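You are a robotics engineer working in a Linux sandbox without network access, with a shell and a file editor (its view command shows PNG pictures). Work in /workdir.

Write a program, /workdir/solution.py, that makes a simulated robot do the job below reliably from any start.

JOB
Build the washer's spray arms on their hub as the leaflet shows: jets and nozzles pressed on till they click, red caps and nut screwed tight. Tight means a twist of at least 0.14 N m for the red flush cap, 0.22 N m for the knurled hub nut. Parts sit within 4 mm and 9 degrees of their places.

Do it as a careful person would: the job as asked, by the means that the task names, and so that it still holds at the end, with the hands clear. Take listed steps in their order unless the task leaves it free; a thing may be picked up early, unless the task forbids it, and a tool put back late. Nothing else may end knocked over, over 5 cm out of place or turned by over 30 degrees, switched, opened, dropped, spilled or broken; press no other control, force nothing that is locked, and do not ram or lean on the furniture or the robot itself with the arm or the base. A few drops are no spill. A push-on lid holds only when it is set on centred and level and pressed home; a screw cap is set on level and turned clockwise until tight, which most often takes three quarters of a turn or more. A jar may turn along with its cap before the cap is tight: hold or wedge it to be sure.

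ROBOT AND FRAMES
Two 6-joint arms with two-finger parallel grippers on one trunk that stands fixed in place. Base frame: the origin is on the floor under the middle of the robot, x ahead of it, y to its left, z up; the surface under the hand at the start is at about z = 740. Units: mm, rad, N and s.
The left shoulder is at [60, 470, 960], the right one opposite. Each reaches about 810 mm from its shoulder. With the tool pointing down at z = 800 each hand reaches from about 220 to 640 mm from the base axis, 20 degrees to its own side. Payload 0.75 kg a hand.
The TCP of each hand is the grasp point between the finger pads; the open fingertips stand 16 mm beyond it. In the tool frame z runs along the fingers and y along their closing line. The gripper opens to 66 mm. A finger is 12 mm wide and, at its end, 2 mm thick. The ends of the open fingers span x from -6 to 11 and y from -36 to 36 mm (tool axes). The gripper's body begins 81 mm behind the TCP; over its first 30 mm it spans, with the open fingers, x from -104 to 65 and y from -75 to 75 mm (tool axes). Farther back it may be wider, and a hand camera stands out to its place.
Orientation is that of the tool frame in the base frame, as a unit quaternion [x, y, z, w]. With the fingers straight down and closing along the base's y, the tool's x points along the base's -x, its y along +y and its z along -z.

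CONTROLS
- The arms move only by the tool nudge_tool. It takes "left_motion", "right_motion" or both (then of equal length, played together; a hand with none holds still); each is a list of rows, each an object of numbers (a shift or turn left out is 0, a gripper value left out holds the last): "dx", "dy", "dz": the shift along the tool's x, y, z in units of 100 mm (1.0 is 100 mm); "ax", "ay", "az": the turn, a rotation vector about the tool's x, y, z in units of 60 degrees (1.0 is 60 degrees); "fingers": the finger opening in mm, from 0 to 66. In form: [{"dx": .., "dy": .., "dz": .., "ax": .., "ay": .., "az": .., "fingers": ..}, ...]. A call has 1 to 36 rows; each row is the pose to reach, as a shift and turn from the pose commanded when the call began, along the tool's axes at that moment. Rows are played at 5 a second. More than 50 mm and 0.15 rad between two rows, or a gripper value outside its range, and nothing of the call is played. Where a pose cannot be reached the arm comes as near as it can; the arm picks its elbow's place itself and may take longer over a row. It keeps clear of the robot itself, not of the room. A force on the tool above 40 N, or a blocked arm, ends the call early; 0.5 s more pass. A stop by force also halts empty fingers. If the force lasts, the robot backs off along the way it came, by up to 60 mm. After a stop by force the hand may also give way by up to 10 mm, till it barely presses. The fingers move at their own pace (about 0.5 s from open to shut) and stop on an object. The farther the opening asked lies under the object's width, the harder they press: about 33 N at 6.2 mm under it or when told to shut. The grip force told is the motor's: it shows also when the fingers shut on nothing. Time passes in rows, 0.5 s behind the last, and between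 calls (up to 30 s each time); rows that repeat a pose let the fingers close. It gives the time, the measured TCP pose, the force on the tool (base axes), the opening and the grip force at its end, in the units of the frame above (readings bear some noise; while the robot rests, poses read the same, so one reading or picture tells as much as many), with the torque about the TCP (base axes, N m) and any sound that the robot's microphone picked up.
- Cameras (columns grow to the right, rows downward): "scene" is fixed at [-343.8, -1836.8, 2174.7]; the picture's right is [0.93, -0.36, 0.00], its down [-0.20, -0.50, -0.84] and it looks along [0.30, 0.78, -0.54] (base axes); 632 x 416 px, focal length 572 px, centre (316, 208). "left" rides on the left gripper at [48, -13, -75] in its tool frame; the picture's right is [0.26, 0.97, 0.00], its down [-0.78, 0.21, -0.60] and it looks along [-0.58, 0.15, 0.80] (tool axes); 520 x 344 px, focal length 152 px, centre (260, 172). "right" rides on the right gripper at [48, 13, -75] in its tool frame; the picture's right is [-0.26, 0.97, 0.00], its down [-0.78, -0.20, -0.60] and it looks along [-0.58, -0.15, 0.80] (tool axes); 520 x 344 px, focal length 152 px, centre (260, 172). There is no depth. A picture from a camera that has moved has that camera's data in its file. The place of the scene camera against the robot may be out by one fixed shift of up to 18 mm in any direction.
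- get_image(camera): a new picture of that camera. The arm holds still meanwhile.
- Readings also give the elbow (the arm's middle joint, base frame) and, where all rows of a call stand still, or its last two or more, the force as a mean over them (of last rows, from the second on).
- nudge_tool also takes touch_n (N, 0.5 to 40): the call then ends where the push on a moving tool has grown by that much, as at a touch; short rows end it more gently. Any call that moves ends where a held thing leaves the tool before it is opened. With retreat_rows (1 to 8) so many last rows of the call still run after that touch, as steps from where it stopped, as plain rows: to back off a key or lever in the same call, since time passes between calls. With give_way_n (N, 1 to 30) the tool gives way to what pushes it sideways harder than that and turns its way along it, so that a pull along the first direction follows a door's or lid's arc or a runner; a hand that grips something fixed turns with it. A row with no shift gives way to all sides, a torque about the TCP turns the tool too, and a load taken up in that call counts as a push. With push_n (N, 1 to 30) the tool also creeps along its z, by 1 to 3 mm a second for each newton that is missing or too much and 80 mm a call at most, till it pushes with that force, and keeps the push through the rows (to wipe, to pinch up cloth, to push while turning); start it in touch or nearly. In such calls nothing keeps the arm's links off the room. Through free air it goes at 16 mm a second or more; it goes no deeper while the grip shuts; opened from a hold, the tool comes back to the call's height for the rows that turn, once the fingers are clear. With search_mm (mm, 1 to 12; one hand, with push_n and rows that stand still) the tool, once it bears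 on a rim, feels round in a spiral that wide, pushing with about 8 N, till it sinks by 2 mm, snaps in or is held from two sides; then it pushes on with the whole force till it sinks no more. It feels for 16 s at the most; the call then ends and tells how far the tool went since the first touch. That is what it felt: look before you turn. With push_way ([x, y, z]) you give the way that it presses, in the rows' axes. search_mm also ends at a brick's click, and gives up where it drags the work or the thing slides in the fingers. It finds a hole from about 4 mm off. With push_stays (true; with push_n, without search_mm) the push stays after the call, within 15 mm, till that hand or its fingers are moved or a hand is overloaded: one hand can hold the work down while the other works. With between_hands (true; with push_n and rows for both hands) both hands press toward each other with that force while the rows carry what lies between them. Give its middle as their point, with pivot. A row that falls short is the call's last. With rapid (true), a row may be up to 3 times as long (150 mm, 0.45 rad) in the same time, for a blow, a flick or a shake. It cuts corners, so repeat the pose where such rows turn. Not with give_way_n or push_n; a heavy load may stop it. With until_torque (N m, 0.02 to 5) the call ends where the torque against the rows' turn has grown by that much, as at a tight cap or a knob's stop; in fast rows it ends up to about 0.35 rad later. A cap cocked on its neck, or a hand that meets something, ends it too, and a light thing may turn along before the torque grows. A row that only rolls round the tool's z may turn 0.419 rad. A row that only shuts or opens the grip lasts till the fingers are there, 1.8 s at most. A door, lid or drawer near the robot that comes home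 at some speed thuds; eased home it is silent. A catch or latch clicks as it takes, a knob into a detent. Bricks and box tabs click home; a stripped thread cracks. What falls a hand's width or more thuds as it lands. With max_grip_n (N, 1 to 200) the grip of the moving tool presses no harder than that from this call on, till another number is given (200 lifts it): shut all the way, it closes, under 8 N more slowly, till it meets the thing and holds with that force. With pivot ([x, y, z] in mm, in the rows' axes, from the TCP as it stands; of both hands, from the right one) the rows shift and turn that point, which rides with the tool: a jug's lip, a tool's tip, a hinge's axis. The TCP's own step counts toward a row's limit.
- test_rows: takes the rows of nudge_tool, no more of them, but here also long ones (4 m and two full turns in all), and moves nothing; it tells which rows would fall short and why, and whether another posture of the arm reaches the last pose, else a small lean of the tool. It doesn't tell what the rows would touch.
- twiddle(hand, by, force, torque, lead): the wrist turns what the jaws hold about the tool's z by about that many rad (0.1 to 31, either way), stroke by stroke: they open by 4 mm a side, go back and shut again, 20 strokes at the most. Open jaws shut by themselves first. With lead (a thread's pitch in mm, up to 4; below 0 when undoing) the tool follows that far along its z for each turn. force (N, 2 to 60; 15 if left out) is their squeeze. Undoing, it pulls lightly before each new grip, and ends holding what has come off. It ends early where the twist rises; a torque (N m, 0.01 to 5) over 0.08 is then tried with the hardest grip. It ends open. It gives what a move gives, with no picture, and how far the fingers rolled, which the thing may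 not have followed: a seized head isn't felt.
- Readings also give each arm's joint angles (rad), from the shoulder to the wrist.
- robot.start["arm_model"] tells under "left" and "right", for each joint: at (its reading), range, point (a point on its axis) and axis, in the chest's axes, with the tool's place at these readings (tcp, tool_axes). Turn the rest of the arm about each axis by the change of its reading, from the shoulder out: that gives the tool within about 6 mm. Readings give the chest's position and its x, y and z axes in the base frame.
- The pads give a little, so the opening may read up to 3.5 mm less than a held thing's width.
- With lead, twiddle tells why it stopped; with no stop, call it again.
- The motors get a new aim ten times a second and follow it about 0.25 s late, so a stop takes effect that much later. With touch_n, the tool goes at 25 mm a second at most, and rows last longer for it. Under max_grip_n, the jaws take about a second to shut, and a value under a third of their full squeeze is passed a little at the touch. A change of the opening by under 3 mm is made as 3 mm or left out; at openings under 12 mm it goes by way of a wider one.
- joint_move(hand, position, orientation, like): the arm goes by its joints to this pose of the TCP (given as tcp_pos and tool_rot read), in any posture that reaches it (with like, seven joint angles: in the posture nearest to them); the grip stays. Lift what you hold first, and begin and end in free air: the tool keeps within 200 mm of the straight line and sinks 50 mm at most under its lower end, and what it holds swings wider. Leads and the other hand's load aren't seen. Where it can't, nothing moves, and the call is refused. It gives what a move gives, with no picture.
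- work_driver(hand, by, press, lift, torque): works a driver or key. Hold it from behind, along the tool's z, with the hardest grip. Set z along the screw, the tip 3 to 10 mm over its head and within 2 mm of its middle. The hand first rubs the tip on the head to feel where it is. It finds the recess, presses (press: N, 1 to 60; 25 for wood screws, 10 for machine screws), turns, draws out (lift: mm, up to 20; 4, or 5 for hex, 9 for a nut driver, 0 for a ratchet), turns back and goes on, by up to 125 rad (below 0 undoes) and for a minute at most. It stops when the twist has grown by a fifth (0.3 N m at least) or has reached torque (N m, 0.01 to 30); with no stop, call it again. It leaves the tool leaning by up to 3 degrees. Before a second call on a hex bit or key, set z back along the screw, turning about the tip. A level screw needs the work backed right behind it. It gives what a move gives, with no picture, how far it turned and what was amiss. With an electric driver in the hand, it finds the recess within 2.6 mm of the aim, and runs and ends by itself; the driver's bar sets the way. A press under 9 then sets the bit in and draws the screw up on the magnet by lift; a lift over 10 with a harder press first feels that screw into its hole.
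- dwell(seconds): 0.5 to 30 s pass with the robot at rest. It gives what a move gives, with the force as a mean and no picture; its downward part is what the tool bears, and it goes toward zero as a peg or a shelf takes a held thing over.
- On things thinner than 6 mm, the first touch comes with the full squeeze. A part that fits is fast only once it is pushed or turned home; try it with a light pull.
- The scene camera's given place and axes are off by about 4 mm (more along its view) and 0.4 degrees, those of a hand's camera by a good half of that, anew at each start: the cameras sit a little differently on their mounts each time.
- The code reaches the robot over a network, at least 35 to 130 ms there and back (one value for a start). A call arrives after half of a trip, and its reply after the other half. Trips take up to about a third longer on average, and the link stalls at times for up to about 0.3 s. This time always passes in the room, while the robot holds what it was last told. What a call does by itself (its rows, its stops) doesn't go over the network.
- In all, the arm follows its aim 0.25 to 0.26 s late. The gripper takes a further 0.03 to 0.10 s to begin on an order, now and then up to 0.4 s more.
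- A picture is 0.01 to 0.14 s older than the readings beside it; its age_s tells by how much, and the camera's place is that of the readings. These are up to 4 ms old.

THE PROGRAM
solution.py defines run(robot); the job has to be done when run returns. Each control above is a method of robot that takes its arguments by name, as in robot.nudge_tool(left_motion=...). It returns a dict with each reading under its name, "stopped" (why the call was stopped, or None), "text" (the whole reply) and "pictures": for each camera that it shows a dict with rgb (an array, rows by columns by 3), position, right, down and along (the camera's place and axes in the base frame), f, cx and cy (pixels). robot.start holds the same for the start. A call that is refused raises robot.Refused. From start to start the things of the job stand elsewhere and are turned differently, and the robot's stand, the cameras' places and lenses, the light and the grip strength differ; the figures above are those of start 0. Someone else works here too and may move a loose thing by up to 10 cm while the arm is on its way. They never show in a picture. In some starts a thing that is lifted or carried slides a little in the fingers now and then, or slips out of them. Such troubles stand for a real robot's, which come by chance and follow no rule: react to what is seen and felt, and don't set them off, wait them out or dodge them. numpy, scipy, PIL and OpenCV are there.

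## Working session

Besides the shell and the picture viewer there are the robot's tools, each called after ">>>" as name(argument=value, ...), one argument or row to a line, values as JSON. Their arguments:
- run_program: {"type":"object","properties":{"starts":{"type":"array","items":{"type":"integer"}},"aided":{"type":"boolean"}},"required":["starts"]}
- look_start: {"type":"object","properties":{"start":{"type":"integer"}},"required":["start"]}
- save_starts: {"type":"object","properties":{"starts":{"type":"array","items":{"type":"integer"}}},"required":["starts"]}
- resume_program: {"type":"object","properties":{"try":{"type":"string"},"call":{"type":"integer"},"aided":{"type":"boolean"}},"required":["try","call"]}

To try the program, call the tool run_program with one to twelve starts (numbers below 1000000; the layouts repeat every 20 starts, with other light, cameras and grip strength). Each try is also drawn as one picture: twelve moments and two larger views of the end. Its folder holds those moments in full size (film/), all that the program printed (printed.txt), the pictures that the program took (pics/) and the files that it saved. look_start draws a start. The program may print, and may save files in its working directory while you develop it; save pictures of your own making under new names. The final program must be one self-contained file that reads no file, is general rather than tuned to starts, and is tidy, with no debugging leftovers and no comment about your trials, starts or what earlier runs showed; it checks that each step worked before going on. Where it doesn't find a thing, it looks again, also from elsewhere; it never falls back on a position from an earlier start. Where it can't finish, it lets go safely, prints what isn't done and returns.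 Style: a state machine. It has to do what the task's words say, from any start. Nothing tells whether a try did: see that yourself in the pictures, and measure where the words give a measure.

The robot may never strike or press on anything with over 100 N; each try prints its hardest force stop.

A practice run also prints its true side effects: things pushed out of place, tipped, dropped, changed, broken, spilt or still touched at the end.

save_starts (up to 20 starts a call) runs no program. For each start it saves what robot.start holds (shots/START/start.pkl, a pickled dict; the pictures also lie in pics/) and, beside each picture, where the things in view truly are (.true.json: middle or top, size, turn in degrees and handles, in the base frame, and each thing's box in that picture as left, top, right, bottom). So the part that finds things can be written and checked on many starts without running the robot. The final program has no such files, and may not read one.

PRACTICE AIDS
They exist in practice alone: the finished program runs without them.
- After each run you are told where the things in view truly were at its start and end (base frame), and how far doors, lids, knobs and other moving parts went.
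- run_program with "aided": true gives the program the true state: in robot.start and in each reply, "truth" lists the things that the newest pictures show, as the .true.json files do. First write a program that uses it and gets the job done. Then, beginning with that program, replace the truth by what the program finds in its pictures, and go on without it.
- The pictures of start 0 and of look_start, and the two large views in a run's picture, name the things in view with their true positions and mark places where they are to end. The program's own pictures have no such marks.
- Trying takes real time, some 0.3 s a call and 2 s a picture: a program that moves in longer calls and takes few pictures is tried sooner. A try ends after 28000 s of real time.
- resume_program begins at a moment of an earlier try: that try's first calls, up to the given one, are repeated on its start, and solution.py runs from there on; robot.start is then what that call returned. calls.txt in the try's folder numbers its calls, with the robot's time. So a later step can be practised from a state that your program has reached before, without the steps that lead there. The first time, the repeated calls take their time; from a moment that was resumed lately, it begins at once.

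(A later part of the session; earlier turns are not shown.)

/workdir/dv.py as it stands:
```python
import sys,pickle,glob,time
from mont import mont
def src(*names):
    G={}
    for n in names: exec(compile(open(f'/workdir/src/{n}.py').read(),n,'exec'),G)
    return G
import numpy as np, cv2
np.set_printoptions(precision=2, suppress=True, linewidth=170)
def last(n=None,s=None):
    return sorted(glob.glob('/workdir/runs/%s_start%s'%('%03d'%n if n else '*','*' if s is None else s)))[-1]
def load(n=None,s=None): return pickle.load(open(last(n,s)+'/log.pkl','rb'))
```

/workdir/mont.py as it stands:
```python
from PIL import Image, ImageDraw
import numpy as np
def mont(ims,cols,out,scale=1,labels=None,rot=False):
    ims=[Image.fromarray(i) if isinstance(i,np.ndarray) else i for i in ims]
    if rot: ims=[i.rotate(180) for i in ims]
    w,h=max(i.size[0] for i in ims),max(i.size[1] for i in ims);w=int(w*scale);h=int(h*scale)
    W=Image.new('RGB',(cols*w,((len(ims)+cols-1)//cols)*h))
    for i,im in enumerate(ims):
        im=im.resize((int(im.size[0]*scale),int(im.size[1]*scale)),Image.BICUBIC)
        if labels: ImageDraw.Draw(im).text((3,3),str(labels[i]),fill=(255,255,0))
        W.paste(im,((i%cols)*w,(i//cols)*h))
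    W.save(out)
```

```bash
cd /workdir && cat src/f_plan.py src/e_survey.py
```

```text
# ---------------------------------------------------------------- choosing grips

TILTS = [rad(t) for t in (0, 12, 24, 35, 44, 50, 55)]
SWINGS = [rad(s) for s in (0, 15, -15, 30, -30, 45, -45, 60, -60, 80, -80, 100, -100, 125, -125, 150, -150)]


def grid(xs, ys, zs):
    return np.array(list(itertools.product(xs, ys, zs)), float)


def finger_points():
    """Points on one finger; y counts from its inner face."""
    sections = []
    for z in (16, 10, 3, -5, -14, -24, -35, -47, -60):
        back, front, outer = (np.interp(-z, (-16, 0, 20, 38, 62), sizes) for sizes in (
            (-1, -6, -14, -28, -28), (8.6, 11, 16, 28, 28), (2.5, 9.5, 18, 27, 30)))
        sections.append(grid(np.linspace(back, front, 3 if z > -10 else 5), np.linspace(0, outer, 2 if z > -10 else 3), [z]))
    return np.vstack(sections)


FINGER = finger_points()
GRIPPER = np.vstack([
    grid((-20, -7, 7, 20), np.linspace(-76, 76, 13), [-73]), grid((-20, 20), np.linspace(-76, 76, 13), [-96]),
    *[grid([x], (-24, -12, 0, 12, 24), [z]) for x, z in ((33, -85), (45, -75), (55, -69), (66, -79), (52, -92))],
    grid(np.linspace(-115, -35, 6), (-30, -15, 0, 15, 30), [-95]),
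    grid([25], (-35, -18, 0, 18, 35), np.linspace(-110, -240, 9))])


@functools.lru_cache(maxsize=None)
def hand_points(opening):
    finger = FINGER + [0, opening / 2, 0]
    return np.vstack([finger, finger * [1, -1, 1], GRIPPER])


def clearance(points, blocks):
    """How far points stay from blocks, room overhead counting threefold."""
    level, upright = gaps(points, blocks)
    return np.hypot(np.maximum(level, 0), 3 * np.maximum(upright, 0)).min(initial=99)


class Hold:
    """How a part sits in a hand: its place and its axes in the tool frame."""

    def __init__(self, hand, kind, tilt):
        self.hand, self.kind, self.tilt = hand, kind, tilt
        R = tool_axes(0, tilt)
        lowest = 16 * math.cos(tilt) + max(8.6 * math.sin(tilt), -math.sin(tilt))
        self.p, self.R = R.T @ [(R @ PAD)[0], 0, -kind.grip_height - lowest], R.T
        self.room = clearance((GRIPPER - self.p) @ self.R, Thing(kind, np.zeros(3)).blocks())
        self.seen = True

    def tool_pose(self, p, heading):
        """Where the tool is when the part stands upright at p."""
        R = rot_z(heading) @ self.R.T
        return p - R @ self.p, R

    def part_pose(self, p, R):
        return p + R @ self.p, R @ self.R

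    def sound(self):
        """Whether the part is still held as it was meant to be."""
        tips = (np.array([(8.6, 0, 16), (-1, 0, 16)]) - self.p) @ self.R
        turned = norm(to_rotvec(tool_axes(0, self.tilt) @ self.R))
        return self.seen and turned < 0.17 and 1 < tips[:, 2].min() < self.kind.grip_height + 6

    def cost(self, p, heading, blocks, lift):
        """How awkward it is to have the part at p, coming straight down from lift above it."""
        tcp, R = self.tool_pose(p, heading)
        low = self.hand.angles(tcp, R)
        high = low if low is None else self.hand.angles(tcp + UP * lift, R, low[3])
        if high is None or high[2] < 0.52 or low[4] * high[4] < 0 or min(abs(low[4]), abs(high[4])) < 0.2:
            return math.inf
        room = min(self.room, clearance(hand_points(self.kind.jaws) @ R.T + tcp, blocks))
        if room < 3:
            return math.inf
        return ((max(0, 16 - room) / 5) ** 2 + (wrap(heading - self.hand.azimuth(p)) / 1.2) ** 2
                + (max(0, 0.9 - high[2]) / 0.25) ** 2 + (max(0, 0.5 - abs(low[4])) / 0.25) ** 2
                + (low[3] / 1.5) ** 2 + (self.tilt / 0.7) ** 2)

    def best_heading(self, place, blocks, lift=30.0, sweep=0.0):
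        """Cost and heading of the best way to have the part at a place, and to turn it clockwise by sweep."""
        blocks = blocks[gaps(place.p[None], blocks)[0][0] < 260]
        azimuth = self.hand.azimuth(place.p)
        headings = (place.yaw, place.yaw + math.pi) if self.kind.long else [azimuth + swing for swing in SWINGS]
        best = math.inf, azimuth
        for heading in headings:
            cost = 0.0
            for turned in np.linspace(0, sweep, math.ceil(sweep / 0.4) + 1):
                cost = max(cost, self.cost(place.p, heading - turned, blocks, lift))
                if cost >= best[0]:
                    break
            best = min(best, (cost, heading))
        return best


class Move(NamedTuple):
    """One way to take a part from where it is to a place."""
    cost: float
    hold: Hold = None
    pick_heading: float = 0.0
    place: Thing = None
    place_heading: float = 0.0


def cheapest(moves):
    return min(moves, key=lambda move: move.cost, default=Move(math.inf))


class Options:
    """For each hand and tilt, the best way to have a part at one place."""

    def __init__(self, hands, place, blocks, lift=30.0, sweep=0.0):
        self.place, self.ways = place, {}
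        for hand in hands:
            if norm((place.p - shoulder(hand.side))[:2]) < 790:
                for tilt in TILTS:
                    self.ways[hand, tilt] = Hold(hand, place.kind, tilt).best_heading(place, blocks, lift, sweep)

    def cost(self):
        return min((cost for cost, _ in self.ways.values()), default=math.inf)

    def move_to(self, goal):
        return cheapest(Move(cost + goal.ways[key][0], Hold(key[0], self.place.kind, key[1]), heading,
                             goal.place, goal.ways[key][1]) for key, (cost, heading) in self.ways.items() if key in goal.ways)


# ---------------------------------------------------------------- finding things

def find_plate(view):
    """Where one picture puts the hub's black plate: a dark square on a light ground."""
    xs, ys = np.arange(280, 700, 3.0), np.arange(-400, 400, 3.0)
    image, sharpness = view.ground(TABLE + 5, xs, ys)
    seen = (sharpness > 0.2).astype("f4")
    dark = (image.mean(2) < 0.45) * seen
    x, y = np.meshgrid(*[np.arange(-78, 79, 3.0)] * 2)
    square = np.maximum(abs(x), abs(y))
    shares, covers = [], []
    for zone in ((square < 51) & (np.hypot(x, y) > 40), square > 63):
        dark_part, cover = (cv2.filter2D(a, -1, zone.astype("f4") / zone.sum(), borderType=cv2.BORDER_CONSTANT)
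                            for a in (dark, seen))
        shares.append(dark_part / (cover + 0.03))
        covers.append(cover)
    score = (shares[0] - 1.5 * shares[1]) * (np.minimum(*covers) > 0.6)
    row, column = np.unravel_index(np.argmax(score), score.shape)
    return np.array([xs[column], ys[row], TABLE]) if score[row, column] > 0.45 else None


def clusters(points, radius):
    """Middles of the groups among points, with their counts, the fullest first."""
    points, groups = np.array(points).reshape(-1, 3), []
    while len(points):
        near = np.linalg.norm(points[:, None] - points, axis=2) < radius
        group = near[np.argmax(near.sum(1))]
        groups.append((np.median(points[group], 0), group.sum()))
        points = points[~group]
    return groups


def on_bench(p, hub):
    return -235 < p[0] - hub.p[0] < 290 and abs(p[1] - hub.p[1]) < 560 and not (
        p[0] - hub.p[0] > 255 and abs(p[1] - hub.p[1]) < 260)


def find_hub(views):
    """The hub's rough place, and where each picture that shows it puts it."""
    sightings = {view: p for view in views for p in [find_plate(view)] if p is not None}
    if not sightings:
        raise Setback("the hub was not found")
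    hub = Thing(HUB, clusters(list(sightings.values()), 45)[0][0])
    return hub, {view: p for view, p in sightings.items() if norm(p - hub.p) < 60}


def calibrate(hands, views):
    """Works out both arms' errors and the hub's place from pictures of the hub and the coloured parts."""
    hub, sightings = find_hub(views)
    close = list(sightings)
    if min(sum(view.hand is hand for view in close) for hand in hands) < 3:
        raise Setback("the hub was seen too seldom")
    loose = spread(20, 10, 0.04, 0.03)
    for view in close:
        view.wobble = np.r_[hub.p - sightings[view], 0, 0, 0]
        adjust([view], [hub], (6, 5, 4, 3, 2), [spread(1e-3, 1e-3)], [loose])
    for slack in (0.1, 0.01, 0.001):
        adjust(close, [hub], (4, 3), [spread(20, 1e-3, 0.03)], [WOBBLE + loose * slack] * len(close), hands)
    for view in views:
        view.place()
    for radius, reaches in ((20, (5, 4, 3)), (8, (3, 2, 2, 1.5))):
        parts = [Thing(kind, p) for kind in (JET, NOZZLE, CAP, SPACER)
                 for p, count in clusters([p for view in views for p in view.spots(kind, TABLE)], radius)
                 if count > 1 and on_bench(p, hub)]
        adjust(views, [hub] + parts, reaches, [spread(20, 1e-3, 0.03)] + [spread(10, 1e-3)] * len(parts), None, hands)
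    return hub


def find_outlines(views, kind, low, high, z=TABLE):
    """Places in a rectangle where the pictures agree on the outline of a part's top, best first."""
    cell = 3.0 if kind.long else 1.5
    margin = kind.length / 2 + 5
    xs, ys = (np.arange(a - margin, b + margin, cell) for a, b in zip(low, high))
    top = kind.pieces[0].top
    field, total = np.zeros((len(ys), len(xs)), complex), 0.02
    for view in views:
        image, sharpness = view.ground(z + top, xs, ys)
        slope = (cv2.Sobel(image, -1, 1, 0) + 1j * cv2.Sobel(image, -1, 0, 1)) ** 2
        direction = slope.mean(2)
        weight = cv2.erode(np.minimum(sharpness, 1.0), np.ones((3, 3))) ** 3
        field, total = field + weight * direction / (abs(direction) + 0.2 ** 2), total + weight
    field /= total
    walls = [piece for piece in kind.pieces if isinstance(piece, Wall) and piece.top == top]
    half = int(margin / cell)
    best, best_yaw = np.zeros(field.shape), np.zeros(field.shape)
    for yaw in np.arange(0, math.pi, rad(2)) if kind.long else [0.0]:
        kernel, turn = np.zeros((2 * half + 1,) * 2, complex), np.exp(1j * yaw)
        for wall in walls:
            at = (wall.line @ [1, 1j]) * turn / cell + half * (1 + 1j)
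            np.add.at(kernel, (np.round(at.imag).astype(int), np.round(at.real).astype(int)),
                      (wall.outward[:, :2] @ [1, 1j] * turn) ** 2)
        kernel /= abs(kernel).sum()
        score = sum(cv2.filter2D(part(field).astype("f4"), -1, part(kernel).astype("f4"), borderType=cv2.BORDER_CONSTANT)
                    for part in (np.real, np.imag))
        best_yaw, best = np.where(score > best, yaw, best_yaw), np.maximum(score, best)
    best = best[half:-half, half:-half]
    found = []
    while len(found) < 8 and best.max() > 0.15:
        row, column = np.unravel_index(np.argmax(best), best.shape)
        found.append(Thing(kind, (xs[column + half], ys[row + half], z), best_yaw[row + half, column + half]))
        found[-1].match = best.max()
        cv2.circle(best, (int(column), int(row)), int(kind.width * 0.75 / cell), 0, -1)
    return found


def sight(views, thing, level=4.0, height=0.7):
    """Fits a part to pictures taken near it, given how well its place is known; False if it is not there."""
    seen = Thing(thing.kind, thing.p, thing.yaw)
    snap(views[:1], seen, 2 * level, 0.05 * seen.kind.long)
    adjust(views, [seen], (3, 2, 1.5), [spread(level, height, 0.05 if seen.kind.long else 1e-5)], wobbles_of(views))
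    thing.match = seen.match
    if seen.match > 0.5:
        thing.p, thing.R = seen.p, seen.R
    return seen.match > 0.5


def find_on_axis(views, place, span):
    """A part that sits at its place or up to span above it; None if there is none."""
    tries = [Thing(place.kind, place.p + UP * height, place.yaw) for height in np.arange(0, span, 4.0)]
    for thing in tries:
        sight(views, thing, 2.5, 2)
    best = max(tries, key=lambda thing: thing.match)
    return best if best.match > (0.75 if place.kind.colour else 0.55) else None


def wobbles_of(views):
    """The last picture is the measure, since the hand goes on from there."""
    return [WOBBLE * 0.5] * (len(views) - 1) + [WOBBLE * 0.02]


def measure_carrier(views, carrier, hub):
    """The hub, or an arm on it, as pictures taken over one of its seats show it."""
    seen = Thing(carrier.kind, carrier.p, carrier.yaw)
    if carrier is hub:
        adjust(views, [seen], (3, 2, 1.5), [spread(1.5, 0.8, 0.005)], wobbles_of(views))
        return seen
    snap(views[:1], seen, 1.0, 0.09)
    adjust(views, [seen], (3, 2, 1.5), [spread(1.2, 0.8, 0.05, 0.004)], wobbles_of(views))
    if seen.match < 0.4:
        raise Setback(f"the {carrier.kind.name} is not seen on the hub")
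    return seen


def take_stock(views, hub, known, wanted):
    """Finds on the bench as many parts of each kind as wanted lists, apart from the known ones."""
    found = []
    low, high = hub.p[:2] + [-230, -550], hub.p[:2] + [290, 550]
    for kind in (WASH_ARM, RINSE_ARM, JET, NOZZLE, CAP, SPACER, RING, NUT):
        if kind not in wanted:
            continue
        if kind.colour:
            spots = [p for view in views for p in view.spots(kind, TABLE)]
            candidates = [Thing(kind, p) for p, _ in clusters(spots, 9)]
        else:
            candidates = find_outlines(views, kind, low, high)
        least = 0.55 if kind.long else 0.25
        taken = 0
        for thing in candidates:
            if taken == wanted.count(kind) or not on_bench(thing.p, hub) or not (kind.colour or thing.match > least):
                continue
            if gaps(thing.p[None], blocks_of([hub] + [other for other in known + found if other.p[2] < TABLE + 5]))[0].min() < 4:
                continue
            adjust(views, [thing], (3, 2, 1.5), [spread(4, 1e-3, 0.05 if kind.long else 1e-5)], [WOBBLE * 1e-3] * len(views))
            if thing.match > (0.42 if kind is NUT else 0.5):
                found.append(thing)
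                taken += 1
    return found
```

```bash
cd /workdir && cat src/x_rec.py tr.py pr.py st.py pv.py mk.sh; ls runs | tail -12; ls runs/029* | head -30
```

```text
# ---- development only
import pickle, time, traceback, copy
np.set_printoptions(precision=2, suppress=True, linewidth=170)
LOG = []
class Recorder:
    def __init__(s, robot):
        s.r = robot; s.start = robot.start; s.Refused = robot.Refused; LOG.append(('start', {}, robot.start))
    def __getattr__(s, name):
        def call(**kw):
            try: rep = getattr(s.r, name)(**kw)
            except s.r.Refused as e:
                LOG.append((name, kw, str(e))); raise
            keep = dict(rep)
            if name == 'get_image':
                keep['pictures'] = {k: dict(v, rgb=cv2.imencode('.jpg', v['rgb'], [cv2.IMWRITE_JPEG_QUALITY, 97, cv2.IMWRITE_JPEG_SAMPLING_FACTOR, cv2.IMWRITE_JPEG_SAMPLING_FACTOR_444])[1]) for k, v in rep['pictures'].items()}
            else: keep['pictures'] = {}
            keep['text'] = keep['text'][-400:] if keep.get('stopped') or keep.get('heard') else ''
            LOG.append((name, kw, keep)); return rep
        return call
NOTES = []
def note(tag, **kw): NOTES.append((len(LOG) - 1, tag, kw))
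def _th(t): return None if t is None else (t.kind.name, t.p.copy(), t.R.copy(), t.match)
def _snap(J):
    return dict(hand=J.hand.name, seat=J.seats.index(J.seat), part=_th(J.part), place=_th(getattr(J, 'place', None)), hub=_th(J.hub),
                hold=J.hold and (J.hold.p.copy(), J.hold.R.copy(), J.hold.tilt), pose=J.hand.pose(), goal=J.hand.goal,
                loose=[_th(t) for t in J.loose], mounted=[_th(t) for t in J.mounted()],
                move=J.move and J.move.hold and (J.move.cost, J.move.hold.hand.name, J.move.hold.tilt, J.move.pick_heading, _th(J.move.place), J.move.place_heading),
                cal={h.name: (h.errors.copy(), J.cameras[h].mount_error.copy(), J.cameras[h].white.copy(), h.forth.copy(), h.back.copy()) for h in J.hands})
def _wrap(name):
    f = getattr(Job, name)
    @functools.wraps(f)
    def g(J, *a, **k):
        note('>' + name, args=[x for x in a if isinstance(x, (int, float))], **_snap(J))
        try: r = f(J, *a, **k)
        except Exception as e:
            note('!' + name, error=repr(e), **_snap(J)); raise
        note('<' + name, **_snap(J)); return r
    setattr(Job, name, g)
for _n in list(vars(Job)):
    if callable(vars(Job)[_n]) and not isinstance(vars(Job)[_n], staticmethod) and _n not in ('__init__', 'run', 'carrier', 'straight_place', 'mounted', 'obstacles', 'held_at', 'shoot', 'free_places', 'go', 'use', 'carry', 'shortfall', 'on_peg', 'holds_on', 'clicked', 'report'): _wrap(_n)
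_adjust = adjust
def adjust(views, things, *a, **k):
    before = [_th(t) for t in things]; _adjust(views, things, *a, **k)
    if len(views) < 6: note('adjust', before=before, after=[_th(t) for t in things], views=[(v.index, v.position.copy(), v.axes.copy(), v.wobble.copy()) for v in views])
_vinit = View.__init__
def _vi(v, *a):
    v.index = len(LOG) - 1; _vinit(v, *a)
View.__init__ = _vi
_drive = Hand.drive
def _dr(h, path, *a, **k):
    try: _drive(h, path, *a, **k)
    finally: note('drive', hand=h.name, goal=h.goal, pose=h.pose(), push=k.get('push'), force=h.force, torque=h.torque, opening=h.opening, heard=h.heard[-60:])
Hand.drive = _dr
_run = run
def run(robot):
    try: _run(Recorder(robot))
    finally: pickle.dump((LOG, NOTES), open('log.pkl', 'wb'))
# trace: tr.py run start [from_call to_call] [-d drives] [-a adjusts]
from dv import *
from scipy.spatial.transform import Rotation as Rot
a=[x for x in sys.argv[1:] if not x.startswith('-')]; fl=''.join(x for x in sys.argv[1:] if x.startswith('-'))
L,N=load(int(a[0]),int(a[1])); lo=int(a[2]) if len(a)>2 else 0; hi=int(a[3]) if len(a)>3 else 10**9
def tm(i):
    while not isinstance(L[i][2],dict) or 'time_s' not in L[i][2]: i-=1
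    return L[i][2]['time_s']
f=lambda v,n=1:'['+' '.join('%.*f'%(n,x) for x in v)+']'
rv=lambda R:f(np.degrees(Rot.from_matrix(R).as_rotvec()))
hold=None
TOP='survey choose fetch put_down line_up slide_on press start_thread tighten search recover finish inspect check set_on set_aside take_up square_up stand_up'.split()
for i,tag,k in N:
    if 'hold' in k: hold=k['hold']
    if not lo<=i<=hi: continue
    if tag=='drive':
        if 'd' in fl:
            p,R=k['pose']; g,Rg=k['goal']
            print('   %d drive'%i,k['hand'][0],'at',f(p+(R@hold[0] if hold else 0)),'miss',f(p-g),rv(R@Rg.T),'F',f(k['force'],0),'T',f(k['torque'],2),'op %.1f'%k['opening'],'' if k['push'] is None else 'push %.0f'%np.linalg.norm(k['push']),L[i][2].get('heard','') if isinstance(L[i][2],dict) else L[i][2])
    elif tag=='adjust':
        if 'a' in fl:
            for b,c in zip(k['before'],k['after']): print('   %d adj'%i,c[0],f(c[1]),'moved',f(c[1]-b[1]),rv(c[2]@b[2].T),'m %.2f'%c[3])
    elif tag[0]=='!': print(i,'%.0fs'%tm(i),tag,k['error'][:150])
    elif tag[0]=='>' and (tag[1:] in TOP or 's' in fl):
        if tag=='>choose' and 's' not in fl: continue
        m=k['move']
        print(i,'%.0fs'%tm(i),tag,k['args'] and f(k['args']) or '',k['hand'][0],'seat',k['seat'],*([k['part'][0],f(k['part'][1]),'cost %.1f %s tilt %.0f pick %.0f place'%(m[0],m[1],np.degrees(m[2]),np.degrees(m[3])),f(m[4][1]),'%.0f'%np.degrees(m[5])] if tag=='>fetch' else []))
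    elif tag=='<look_at_load' and 'a' in fl: print('   %d hold'%i,f(k['hold'][0]),rv(k['hold'][1]))
# presses: pr.py run start...
from dv import *
for s in sys.argv[2:]:
    L,N=load(int(sys.argv[1]),int(s)); cur=None
    for i,tag,k in N:
        if tag=='>set_on':
            cur=[]; hold=k['hold']; place=k['place'][1]; hub=k['hub'][1]; h=k['hand']; u=(place-hub)*[1,1,0]; r=np.linalg.norm(u); u/=r; v=np.cross([0,0,1],u)
            tip=min((np.array(x)-hold[0])@hold[1][:,2] for x in [(8.6,0,16),(-1,0,16)])
            head='%s:%d %s %s r%.0f t%.0f g%.0f tip%.0f|'%(s,i,k['part'][0][0],h[0],r,np.degrees(hold[2]),L[i-1][2][h+'_finger_force'],tip)
        elif tag=='drive' and cur is not None:
            p,R=k['pose']; d=p+R@hold[0]-place; heard=L[i][2].get('heard','') if isinstance(L[i][2],dict) else ''
            if k['push'] is None and not any('N' in c for c in cur): cur=cur[-1:]+['(%.1f,%.1f,%.1f)'%(d@u,d@v,d[2])]
            elif k['push'] is not None:
                n=np.linalg.norm(k['push'])
                if n<5 and cur[-1][:2]=='4N': cur.pop()
                cur.append('%.0fN%.1f%s'%(n,d[2],'*' if heard else '')); last_d=d
        elif cur is not None and tag in('>level_arm','!press','!set_on'): print(head,' '.join(cur),'end(%.1f,%.1f)'%(last_d@u,last_d@v),'FAIL'*(tag[0]=='!')); cur=None
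# strokes: st.py run start...
from dv import *
for s in sys.argv[2:]:
    L,N=load(int(sys.argv[1]),int(s)); cur=None; line=''
    for i,tag,k in N:
        if tag=='>tighten': print('start',s,'call',i,'seat',k['seat'],k['part'][0],'part',k['part'][1]); n=0
        if tag=='>stroke':
            cur=[]; p,R=k['pose']; n+=1; r=L[i][2]; h=k['hand']
            head='  %2d %s t%.0f g%.0f at %s hp %.1f'%(n,h[0],np.degrees(k['hold'][2]),r[h+'_finger_force'],(p+R@k['hold'][0]).round(1),k['hold'][0][0])
        elif tag=='drive' and cur is not None:
            p,R=k['pose']; d=(p-k['goal'][0]); x=np.cross(R[:,1],[0,0,1]); cur.append('%2.0f/%+.0f'%(100*k['torque'][2],d@x))
        elif tag in('<stroke','!stroke'): print(head,' '.join(cur)); cur=None
# pv.py run start call... : montage of logged pictures (cropped, enlarged) -> v/pv.png
from dv import *
L,N=load(int(sys.argv[1]),int(sys.argv[2])); ims=[]
for c in map(int,sys.argv[3:]):
    while L[c][0]!='get_image': c-=1
    p=L[c][2]['pictures'][L[c][1]['camera']]; im=cv2.imdecode(p['rgb'],1)[:,:,::-1]
    im=cv2.resize(np.ascontiguousarray(im[20:260,110:410]),None,fx=2,fy=2,interpolation=cv2.INTER_CUBIC); cv2.putText(im,str(c),(4,18),0,.6,(0,255,255),2); ims.append(im)
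while len(ims)%2 and len(ims)>1: ims.append(ims[0]*0)
cv2.imwrite('v/pv.png',np.vstack([np.hstack(ims[i:i+2]) for i in range(0,len(ims),2)]))
#!/bin/sh
cd /workdir
cat src/a_kin.py src/b_hand.py src/c_parts.py src/d_view.py src/e_survey.py src/f_plan.py src/g_job.py > solution.py
[ "$1" = final ] || cat src/x_rec.py >> solution.py
python3 -c "import ast;ast.parse(open('solution.py').read())" && wc -l solution.py
028_start0
028_start1
028_start3
028_start5
029_start0
029_start1
029_start10
029_start15
029_start2
029_start5
029_start6
029_start9
runs/029_start0:
calls.txt
film
film.png
log.pkl
pics
printed.txt
solution.py

runs/029_start1:
calls.txt
film
film.png
log.pkl
pics
printed.txt
solution.py

runs/029_start10:
calls.txt
film
film.png
log.pkl
pics
printed.txt
solution.py

runs/029_start15:
calls.txt
film
```

```bash
cd /workdir && sed -i "s/L\[i-1\]\[2\]\[h+'_finger_force'\]/next(L[j][2][h+'_finger_force'] for j in range(i,0,-1) if isinstance(L[j][2],dict) and h+'_finger_force' in L[j][2])/" pr.py && python3 pr.py 29 0 1 6 2 15 | cut -c1-190
```

```text
0:139 b l r50 t0 g32 tip4| (1.3,-1.5,1.9) 4N1.5 8N1.3 12N1.1 16N0.2* end(1.9,-0.9) 
0:167 b l r50 t12 g33 tip4| (-1.3,4.3,1.8) 4N0.9 8N0.5 12N0.3 16N-0.5* end(-1.7,2.3) 
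0:193 b l r94 t0 g33 tip4| (1.5,-1.2,-1.3) 4N-1.5 8N-1.6 12N-2.9* end(2.0,-0.2) 
0:221 b l r95 t24 g33 tip4| (-0.4,2.1,-0.9) 4N-1.3 8N-1.8 12N-2.1 16N-3.2* end(-0.9,0.4) 
0:249 r l r151 t0 g33 tip5| (2.8,-2.3,-1.8) 4N-2.0 end(2.8,-1.0) 
0:420 r l r152 t35 g33 tip5| (0.5,4.2,0.6) 4N0.4 end(0.3,3.1) FAIL
0:688 y l r129 t24 g33 tip6| (1.1,-2.1,-4.2) 4N-7.6 8N-11.5 12N-16.8* end(1.0,2.0) 
0:713 y l r88 t24 g32 tip5| (1.3,-0.4,-1.0) 4N-1.5 8N-2.6 12N-8.9* end(0.5,0.3) 
0:739 y l r50 t12 g33 tip5| (0.8,0.5,5.0) 4N4.9 end(0.8,0.6) FAIL
0:749 y l r50 t12 g34 tip4| (0.5,0.4,5.2) 4N5.2 end(0.4,0.5) FAIL
0:759 y l r50 t12 g33 tip5| (0.9,-0.7,4.9) 4N4.8 end(0.8,-0.5) FAIL
0:786 y l r50 t12 g33 tip5| (1.7,-0.8,5.6) 4N5.5 end(1.6,-0.7) FAIL
0:796 y l r50 t12 g33 tip4| (1.4,-0.7,6.3) 4N6.3 end(1.4,-0.4) FAIL
0:807 y l r50 t12 g34 tip4| (0.5,-2.6,8.5) 4N8.8 end(0.3,-2.2) FAIL
1:173 b l r52 t0 g23 tip4| (-0.7,-0.9,-0.6) 4N-0.5 8N-1.0 12N-1.2 16N-2.4* end(-0.3,0.8) 
1:200 b l r49 t12 g23 tip3| (0.4,1.0,1.4) 4N1.3 8N1.1 12N0.9 16N-0.3* end(0.3,-0.0) 
1:226 b l r96 t0 g23 tip4| (-0.3,-1.3,-2.7) 4N-2.5 8N-2.9 12N-3.3 16N-4.7* end(0.1,0.1) 
1:252 b l r94 t24 g23 tip4| (0.9,3.0,0.0) 4N-0.8 8N-1.7 12N-2.2 16N-3.4* end(0.5,0.1) 
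1:278 r l r153 t0 g24 tip5| (1.6,-2.8,-2.6) 4N-2.6 end(1.6,-2.7) 
1:442 r l r151 t35 g23 tip3| (2.1,3.9,0.4) 4N0.2 end(2.1,2.3) FAIL
1:452 r l r153 t35 g23 tip3| (-0.6,3.9,-0.1) 4N-0.1 end(-0.8,3.0) FAIL
1:484 r l r152 t35 g23 tip3| (1.5,-1.8,-0.1) 4N-0.6 end(1.5,-2.7) FAIL
1:494 r l r152 t35 g23 tip3| (0.9,1.4,0.7) 4N0.2 end(0.6,0.8) FAIL
6:197 b l r51 t24 g33 tip3| (1.0,-2.6,2.3) 4N-0.1 8N-0.4 12N-1.4* end(1.1,-1.1) 
6:230 b r r50 t35 g33 tip3| (0.5,2.5,5.2) 4N0.2 8N-0.2 12N-0.6 16N-1.5* end(2.2,1.1) 
6:260 b l r96 t12 g33 tip3| (0.4,-1.4,-1.2) 4N-2.3 8N-2.7 12N-3.2 16N-4.3* end(0.7,-1.0) 
6:303 b r r96 t12 g33 tip4| (1.0,0.4,-2.0) 4N-2.8 8N-3.0 12N-3.4 16N-4.6* end(1.8,1.2) 
6:332 r l r152 t12 g33 tip6| (2.7,-1.8,-2.4) 4N-3.0 end(2.6,-1.3) 
6:525 r r r153 t0 g33 tip5| (2.2,4.2,0.5) 4N-0.3 end(2.2,3.2) FAIL
6:538 r r r153 t0 g32 tip6| (-1.9,2.3,1.6) 4N1.2 end(-0.7,0.2) FAIL
6:548 r r r152 t0 g33 tip6| (-1.5,-0.8,1.1) 4N0.1 end(-1.3,-2.5) FAIL
6:575 r r r152 t0 g33 tip5| (-1.3,-0.0,0.7) 4N0.6 end(-1.3,-0.9) FAIL
6:585 r r r152 t0 g33 tip5| (0.1,1.2,0.3) 4N0.2 end(0.4,-1.2) FAIL
6:596 r r r152 t0 g33 tip5| (-1.5,0.4,0.9) 4N0.8 end(-1.3,-1.2) FAIL
2:202 b l r51 t24 g33 tip6| (-0.1,-1.6,1.2) 4N0.6 8N0.2 12N-0.3 16N-1.2* end(0.8,0.7) 
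2:235 b r r52 t0 g33 tip3| (0.2,4.4,6.8) 4N6.3 end(1.9,0.9) FAIL
2:247 b r r52 t0 g33 tip2| (-0.6,0.1,0.6) 4N0.6 8N0.4 12N-0.1 16N-1.1* end(-0.0,-0.2) 
2:277 b l r95 t12 g33 tip3| (-3.7,-1.5,4.9) 4N4.4 end(-0.5,0.7) FAIL
2:288 b l r95 t12 g33 tip3| (0.6,-2.8,-0.1) 4N-1.0 8N-1.7 12N-3.0 16N-4.0* end(1.2,0.5) 
2:332 b r r96 t0 g33 tip2| (-0.3,2.5,-2.0) 4N-2.0 8N-2.5 12N-2.8 16N-3.9* end(0.3,2.0) 
2:362 r l r153 t0 g32 tip4| (-1.5,-3.8,1.9) 4N1.5 end(-1.3,-1.2) FAIL
2:374 r l r152 t0 g33 tip4| (2.5,-1.7,-1.6) 4N-2.5 end(2.7,-1.8) 
2:549 r r r153 t0 g33 tip5| (1.1,4.5,-2.0) 4N-2.0 end(1.2,4.0) 
15:310 b l r51 t24 g33 tip5| (-1.2,-1.8,3.1) 4N1.0 8N0.8 12N-0.1* end(0.3,-0.5) 
15:340 b r r52 t24 g33 tip4| (-0.4,1.4,0.2) 4N-1.4 8N-1.5 12N-1.7 16N-2.6* end(1.1,0.6) 
15:367 b l r96 t12 g33 tip3| (-0.1,-0.4,-0.5) 4N-1.4 8N-1.6 12N-2.1 16N-3.2* end(0.1,0.4) 
15:396 b r r97 t35 g33 tip6| (0.4,2.5,-2.8) 4N-3.2 8N-3.6 12N-4.1 16N-4.9* end(1.2,1.9) 
15:425 r l r153 t0 g33 tip4| (1.3,-2.2,-0.9) 4N-2.1 end(1.3,-0.6) 
15:727 r r r154 t24 g33 tip5| (1.7,3.8,-2.1) 4N-2.6 end(2.0,3.5) 
```

```bash
cd /workdir && cat dv.py; cat src/a_kin.py | sed -n 1,124p
```

```text
import sys,pickle,glob,time
from mont import mont
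def src(*names):
    G={}
    for n in names: exec(compile(open(f'/workdir/src/{n}.py').read(),n,'exec'),G)
    return G
import numpy as np, cv2
np.set_printoptions(precision=2, suppress=True, linewidth=170)
def last(n=None,s=None):
    return sorted(glob.glob('/workdir/runs/%s_start%s'%('%03d'%n if n else '*','*' if s is None else s)))[-1]
def load(n=None,s=None): return pickle.load(open(last(n,s)+'/log.pkl','rb'))
import functools
import itertools
import math
from typing import NamedTuple

import cv2
import numpy as np
from scipy.linalg import block_diag
from scipy.spatial.transform import Rotation

TABLE = 740.0
UP = np.array([0.0, 0.0, 1.0])
rad = math.radians


# ---------------------------------------------------------------- arm model

UPPER_ARM = np.array([59.55, 0.0, 300.0])
FOREARM = 300.0
WRIST_TO_TCP = 199.8


def rot_x(a):
    c, s = math.cos(a), math.sin(a)
    return np.array([[1, 0, 0], [0, c, -s], [0, s, c]])


def rot_y(a):
    c, s = math.cos(a), math.sin(a)
    return np.array([[c, 0, s], [0, 1, 0], [-s, 0, c]])


def rot_z(a):
    c, s = math.cos(a), math.sin(a)
    return np.array([[c, -s, 0], [s, c, 0], [0, 0, 1]])


def from_rotvec(v):
    return cv2.Rodrigues(np.asarray(v, float))[0]


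def to_rotvec(R):
    return Rotation.from_matrix(R).as_rotvec()


def wrap(angle, period=2 * math.pi):
    return (angle + period / 2) % period - period / 2


def norm(v):
    return float(np.linalg.norm(v))


def tool_axes(yaw, tilt):
    """Fingers down, then swung up by tilt toward the heading yaw; the jaws close level."""
    return rot_z(yaw) @ rot_y(math.pi - tilt)


def yaw_tilt(R):
    yaw = math.atan2(-R[0, 1], R[1, 1])
    return yaw, math.atan2(R[0, 2] * math.cos(yaw) + R[1, 2] * math.sin(yaw), -R[2, 2])


def shoulder(side):
    return np.array([60.0, 470.0 * side, 960.0])


def chain(side, q):
    """The TCP's pose, and each joint's axis with a point on it."""
    R0 = rot_z(-side * q[0])
    R1 = R0 @ rot_y(q[1])
    R2 = R1 @ rot_y(q[2])
    R3 = R2 @ rot_z(-side * q[3])
    R = R3 @ rot_y(q[4]) @ rot_z(-side * q[5])
    base = shoulder(side)
    elbow = base + R1 @ UPPER_ARM
    wrist = elbow + R2[:, 2] * FOREARM
    axes = np.array([-side * UP, R0[:, 1], R0[:, 1], -side * R2[:, 2], R3[:, 1], -side * R[:, 2]])
    return wrist + R[:, 2] * WRIST_TO_TCP, R, axes, np.array([base, base, elbow, wrist, wrist, wrist])


def forward(side, q):
    return chain(side, q)[:2]


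def inverse(side, p, R, roll=0.0):
    """Joint angles for a pose, elbow up and forearm rolled nearest to roll; None out of reach."""
    w = p - R[:, 2] * WRIST_TO_TCP - shoulder(side)
    upper, bend = norm(UPPER_ARM), math.atan2(UPPER_ARM[0], UPPER_ARM[2])
    c = (w @ w - upper ** 2 - FOREARM ** 2) / (2 * upper * FOREARM)
    if abs(c) > 1:
        return None
    e, heading = math.acos(c), math.atan2(w[1], w[0])
    q1 = (math.atan2(math.hypot(w[0], w[1]), w[2]) - bend
          - math.atan2(FOREARM * math.sin(e), upper + FOREARM * math.cos(e)))
    M = (rot_z(heading) @ rot_y(q1 + e + bend)).T @ R
    q3 = roll + wrap(-side * math.atan2(M[1, 2], M[0, 2]) - roll, math.pi)
    M = rot_z(side * q3) @ M
    return np.array([-side * heading, q1, e + bend, q3, math.atan2(M[0, 2], M[2, 2]),
                     -side * math.atan2(M[1, 0], M[1, 1])])


def jacobian(side, q, point=None):
    """Rows 0-2: mm that a point of the tool moves per rad; rows 3-5: the tool's turn."""
    p, _, axes, points = chain(side, q)
    return np.vstack([np.cross(axes, (p if point is None else point) - points).T, axes.T])


def gravity_torque(side, q):
    _, R, axes, points = chain(side, q)
    torque = np.zeros(6)
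    for last, kg, centre in ((1, 0.8, (points[1] + points[2]) / 2), (2, 0.8, (points[2] + points[3]) / 2),
                             (5, 1.0, points[3] + 80 * R[:, 2])):
        arm = (centre - points[:last + 1]) / 1000
        torque[:last + 1] += 9.81 * kg * (axes[:last + 1, 1] * arm[:, 0] - axes[:last + 1, 0] * arm[:, 1])
    return torque


def fit_angles(side, q, p, R, lever):
    """Sharpens the coarse joint readings by a finer reading of the tool's pose."""
    p0, R0 = forward(side, q)
    J = jacobian(side, q) * np.array([1, 1, 1, lever, lever, lever])[:, None]
    miss = np.r_[p - p0, to_rotvec(R @ R0.T) * lever]
    return q + np.linalg.solve(J.T @ J + 60.0 ** 2 * np.eye(6), J.T @ miss)
```

```bash
cd /workdir && python3 tr.py 29 6 515 552 -d -a | cut -c1-170; python3 - <<'E'
from dv import *
L,N=load(29,6)
for i in range(525,540):
    if L[i][0]=='get_image':
        for t in L[i][2]['truth']: print(i,t)
        break
E
sed -n '540,548p' runs/029_start6/calls.txt | cut -c1-150
```

```text
   515 adj red cap [336.8 -7.7 739.6] moved [0.0 -0.0 -0.3] [0.0 -0.0 -0.0] m 1.00
   516 drive r at [336.4 -7.9 762.7] miss [-2.2 -3.2 -2.9] [-0.6 0.5 -0.3] F [-3 -4 2] T [-0.09 0.00 -0.08] op 42.5  
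   517 drive r at [339.7 -3.8 760.7] miss [1.1 0.9 0.1] [0.1 -0.2 0.2] F [-4 -8 2] T [0.07 -0.02 -0.04] op 42.5  
   519 drive r at [339.9 -3.3 760.5] miss [-0.1 -0.2 -0.1] [-0.0 0.0 0.1] F [2 6 2] T [-0.07 0.17 -0.01] op 26.5  
   520 drive r at [336.4 -8.5 751.4] miss [-0.7 -0.4 -3.3] [-0.6 0.4 0.0] F [-0 -1 -4] T [0.11 -0.05 -0.08] op 26.5  
520 915s >line_up  r seat 7
   521 drive r at [512.8 -197.2 855.3] miss [1.3 -1.5 1.3] [0.0 -0.3 -0.3] F [2 1 -4] T [0.06 -0.04 0.07] op 26.5  
   522 adj red cap [512.8 -195.7 855.3] moved [0.6 0.2 0.1] [-0.1 0.1 0.0] m 1.00
   522 hold [5.0 -0.1 20.9] [-0.0 -179.8 -0.0]
   522 adj wash arm [519.6 -44.5 779.5] moved [0.7 0.5 0.5] [0.1 -0.0 -0.1] m 0.77
   523 drive r at [512.2 -197.8 826.3] miss [-0.5 -1.5 -0.0] [-0.0 -0.1 -0.1] F [1 0 2] T [-0.10 0.03 -0.05] op 26.5  
   524 adj red cap [511.3 -196.9 826.0] moved [0.1 -0.0 -0.2] [-0.1 0.1 -0.0] m 1.00
   524 hold [5.0 -0.2 21.1] [-0.0 -179.7 -0.1]
   524 adj wash arm [519.2 -44.7 779.5] moved [0.3 0.3 0.5] [0.1 -0.0 -0.0] m 0.71
   525 drive r at [512.1 -197.2 814.9] miss [-0.3 -0.6 -1.4] [-0.1 0.1 -0.1] F [1 0 3] T [-0.09 0.01 -0.01] op 26.5  
525 922s >set_on  r seat 7
   526 drive r at [516.6 -199.0 803.7] miss [3.9 -2.0 6.3] [0.1 -0.5 0.1] F [7 3 -0] T [-0.13 0.03 0.00] op 26.5  
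   527 drive r at [515.5 -199.0 803.1] miss [2.9 -1.7 -0.2] [0.1 -0.3 -0.1] F [1 -1 4] T [0.11 -0.14 0.06] op 26.5 push 4 
   528 drive r at [515.5 -199.0 803.0] miss [3.0 -1.7 0.4] [0.1 -0.3 -0.0] F [-2 -2 4] T [0.20 -0.08 0.06] op 26.5 push 4 
528 927s !set_on Setback('it stands on the rim')
528 927s >recover  r seat 7
   529 drive r at [515.6 -198.9 803.3] miss [0.1 0.0 0.3] [0.1 0.0 -0.1] F [-1 0 -1] T [-0.19 -0.15 0.00] op 26.5  
   530 drive r at [515.7 -196.7 836.8] miss [0.1 2.3 0.3] [0.0 -0.2 0.4] F [4 2 -3] T [0.01 0.10 0.08] op 26.5  
530 929s >line_up  r seat 7
   531 drive r at [514.0 -197.3 853.1] miss [0.7 -1.4 -0.7] [-0.2 -0.3 0.0] F [-7 -5 0] T [0.01 0.08 0.08] op 26.5  
   532 adj red cap [513.7 -196.2 852.1] moved [0.2 -0.2 -0.6] [-0.6 0.7 -0.0] m 1.00
   532 hold [4.9 -0.4 21.7] [0.0 -178.9 -0.4]
   532 adj wash arm [519.5 -44.6 779.5] moved [0.6 0.4 0.5] [0.1 0.0 -0.1] m 0.73
   533 drive r at [513.4 -195.2 826.9] miss [-0.2 1.2 0.6] [0.2 0.0 -0.2] F [1 0 2] T [-0.10 0.06 -0.09] op 26.5  
   534 adj red cap [513.0 -194.3 826.3] moved [0.1 -0.1 -0.3] [-0.5 0.4 0.0] m 1.00
   534 hold [4.9 -0.5 22.0] [-0.0 -178.2 -0.7]
   534 adj wash arm [519.4 -44.7 779.3] moved [0.5 0.3 0.3] [-0.0 0.0 0.0] m 0.70
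   535 drive r at [511.1 -195.8 813.7] miss [-0.9 -0.2 -2.7] [-0.1 0.3 -0.2] F [2 1 1] T [-0.07 0.04 -0.06] op 26.5  
   536 drive r at [512.6 -197.0 815.3] miss [0.6 -1.4 -1.1] [-0.1 0.2 0.1] F [1 1 1] T [-0.06 0.04 -0.05] op 26.5  
   537 drive r at [513.6 -196.3 816.5] miss [1.4 -0.7 0.1] [-0.1 -0.0 -0.2] F [0 -1 3] T [-0.08 0.07 0.00] op 26.5  
   538 drive r at [512.6 -197.1 816.6] miss [0.5 -1.5 0.2] [0.0 0.0 0.0] F [-1 0 2] T [-0.08 0.05 -0.06] op 26.5  
538 939s >set_on  r seat 7
   539 drive r at [516.0 -194.7 805.0] miss [3.5 1.0 7.4] [0.7 -0.9 -0.1] F [8 5 1] T [-0.07 0.05 -0.07] op 26.5  
   540 drive r at [513.8 -195.9 804.8] miss [1.6 0.3 0.3] [0.4 -0.3 -0.1] F [-2 -2 4] T [0.08 -0.06 -0.11] op 26.5 push 4 
   541 drive r at [513.8 -195.9 804.6] miss [1.6 0.3 0.3] [0.3 -0.3 -0.1] F [-1 -1 5] T [0.10 -0.04 -0.10] op 26.5 push 4 
541 944s !set_on Setback('it stands on the rim')
541 944s >recover  r seat 7
   542 drive r at [513.9 -195.8 804.6] miss [0.1 0.1 0.0] [0.0 -0.0 0.0] F [-0 -1 1] T [-0.03 -0.06 0.00] op 26.5  
   543 drive r at [515.8 -194.7 842.3] miss [2.0 1.2 0.0] [0.1 -0.0 -0.2] F [1 -1 -4] T [0.05 -0.05 -0.02] op 26.5  
543 946s >line_up  r seat 7
   544 drive r at [514.4 -194.7 854.5] miss [0.3 1.0 0.4] [0.2 -0.0 -0.0] F [-7 -5 0] T [0.04 0.08 0.06] op 26.5  
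   545 adj red cap [513.7 -193.5 854.2] moved [0.1 0.1 -0.3] [-0.5 0.4 0.1] m 1.00
   545 hold [4.7 -0.5 22.2] [-0.1 -177.6 -1.0]
   545 adj wash arm [519.1 -44.1 779.6] moved [0.2 -0.1 0.6] [0.1 0.0 0.1] m 0.71
   546 drive r at [519.8 -194.8 827.5] miss [-0.2 1.3 1.1] [-0.0 -0.2 -0.1] F [0 1 2] T [-0.03 0.11 -0.12] op 26.5  
   547 adj red cap [519.0 -193.6 827.4] moved [-0.0 -0.0 -0.2] [-0.7 0.7 0.0] m 1.00
   547 hold [4.7 -0.5 22.4] [-0.2 -176.7 -1.4]
   547 adj wash arm [518.6 -44.2 779.9] moved [-0.3 -0.3 0.9] [0.1 0.0 0.1] m 0.66
   548 drive r at [516.5 -194.8 817.1] miss [-1.1 0.4 0.4] [0.2 0.0 -0.1] F [9 5 -2] T [-0.11 0.07 -0.08] op 26.5  
548 951s >set_on  r seat 7
   549 drive r at [518.8 -194.8 804.8] miss [1.1 0.8 6.8] [0.3 -0.3 -0.2] F [4 2 1] T [-0.09 0.07 -0.08] op 26.5  
   550 drive r at [517.2 -194.9 803.8] miss [-0.4 1.0 -0.5] [0.2 -0.1 0.1] F [-1 -0 5] T [0.02 -0.07 0.06] op 26.5 push 4 
   551 drive r at [517.1 -194.9 803.8] miss [-0.5 1.0 0.5] [0.2 -0.1 0.0] F [-2 -1 5] T [-0.02 0.06 0.01] op 26.5 push 4 
551 956s !set_on Setback('it stands on the rim')
551 956s >recover  r seat 7
   552 drive r at [517.1 -194.9 804.0] miss [0.0 0.0 0.2] [-0.0 0.0 0.0] F [0 0 1] T [0.03 -0.10 0.06] op 26.5  
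532 {'name': 'grey wash arm', 'centre': [520.0, -50.0, 795.0], 'size': [344.0, 52.0, 33.0], 'yaw': -93.0, 'tilt': 0, 'foot_top_z': [779.0, 812.0]}
532 {'name': 'black rinse arm', 'centre': [454.0, -433.0, 752.0], 'size': [292.0, 42.0, 24.0], 'yaw': 74.0, 'tilt': 0, 'foot_top_z': [740.0, 764.0]}
532 {'name': 'green spacer', 'centre': [371.0, 31.0, 753.0], 'size': [34.0, 34.0, 26.0], 'yaw': -40.0, 'tilt': 0, 'foot_top_z': [740.0, 766.0]}
532 {'name': 'white thrust ring', 'centre': [634.0, -93.0, 744.0], 'size': [40.0, 40.0, 9.0], 'yaw': -130.0, 'tilt': 0, 'foot_top_z': [740.0, 749.0]}
532 {'name': 'white thrust ring', 'centre': [519.0, -49.0, 774.0], 'size': [40.0, 40.0, 9.0], 'yaw': 98.0, 'tilt': 0, 'foot_top_z': [770.0, 779.0]}
532 {'name': 'blue jet', 'centre': [516.0, -145.0, 812.0], 'size': [19.0, 19.0, 18.0], 'yaw': 95.0, 'tilt': 0, 'foot_top_z': [803.0, 821.0]}
532 {'name': 'blue jet', 'centre': [518.0, -100.0, 812.0], 'size': [19.0, 19.0, 18.0], 'yaw': -55.0, 'tilt': 0, 'foot_top_z': [803.0, 821.0]}
532 {'name': 'blue jet', 'centre': [524.0, 45.0, 812.0], 'size': [19.0, 19.0, 18.0], 'yaw': 179.0, 'tilt': 0, 'foot_top_z': [803.0, 821.0]}
532 {'name': 'red flush cap', 'centre': [513.0, -201.0, 861.0], 'size': [28.0, 28.0, 16.0], 'yaw': 22.0, 'tilt': 5, 'foot_top_z': [851.0, 870.0]}
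532 {'name': 'red flush cap', 'centre': [527.0, 103.0, 811.0], 'size': [28.0, 28.0, 16.0], 'yaw': -129.0, 'tilt': 0, 'foot_top_z': [803.0, 819.0]}
532 {'name': 'yellow nozzle', 'centre': [428.0, -94.0, 748.0], 'size': [16.0, 16.0, 17.0], 'yaw': 102.0, 'tilt': 0, 'foot_top_z': [740.0, 757.0]}
532 {'name': 'yellow nozzle', 'centre': [408.0, -171.0, 748.0], 'size': [16.0, 16.0, 17.0], 'yaw': -52.0, 'tilt': 0, 'foot_top_z': [740.0, 757.0]}
532 {'name': 'yellow nozzle', 'centre': [641.0, -194.0, 748.0], 'size': [16.0, 16.0, 17.0], 'yaw': -153.0, 'tilt': 0, 'foot_top_z': [740.0, 757.0]}
532 {'name': 'yellow nozzle', 'centre': [497.0, -242.0, 748.0], 'size': [16.0, 16.0, 17.0], 'yaw': -113.0, 'tilt': 0, 'foot_top_z': [740.0, 757.0]}
532 {'name': 'yellow nozzle', 'centre': [701.0, -355.0, 748.0], 'size': [16.0, 16.0, 17.0], 'yaw': 120.0, 'tilt': 0, 'foot_top_z': [740.0, 757.0]}
532 {'name': 'knurled hub nut', 'centre': [333.0, -249.0, 748.0], 'size': [36.0, 36.0, 17.0], 'yaw': -42.0, 'tilt': 0, 'foot_top_z': [740.0, 757.0]}
540 942.8 s nudge_tool
541 944.0 s nudge_tool
542 945.0 s nudge_tool
543 946.4 s nudge_tool
544 947.8 s nudge_tool
545 947.9 s get_image
546 949.5 s nudge_tool
547 949.6 s get_image
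548 950.8 s nudge_tool
```

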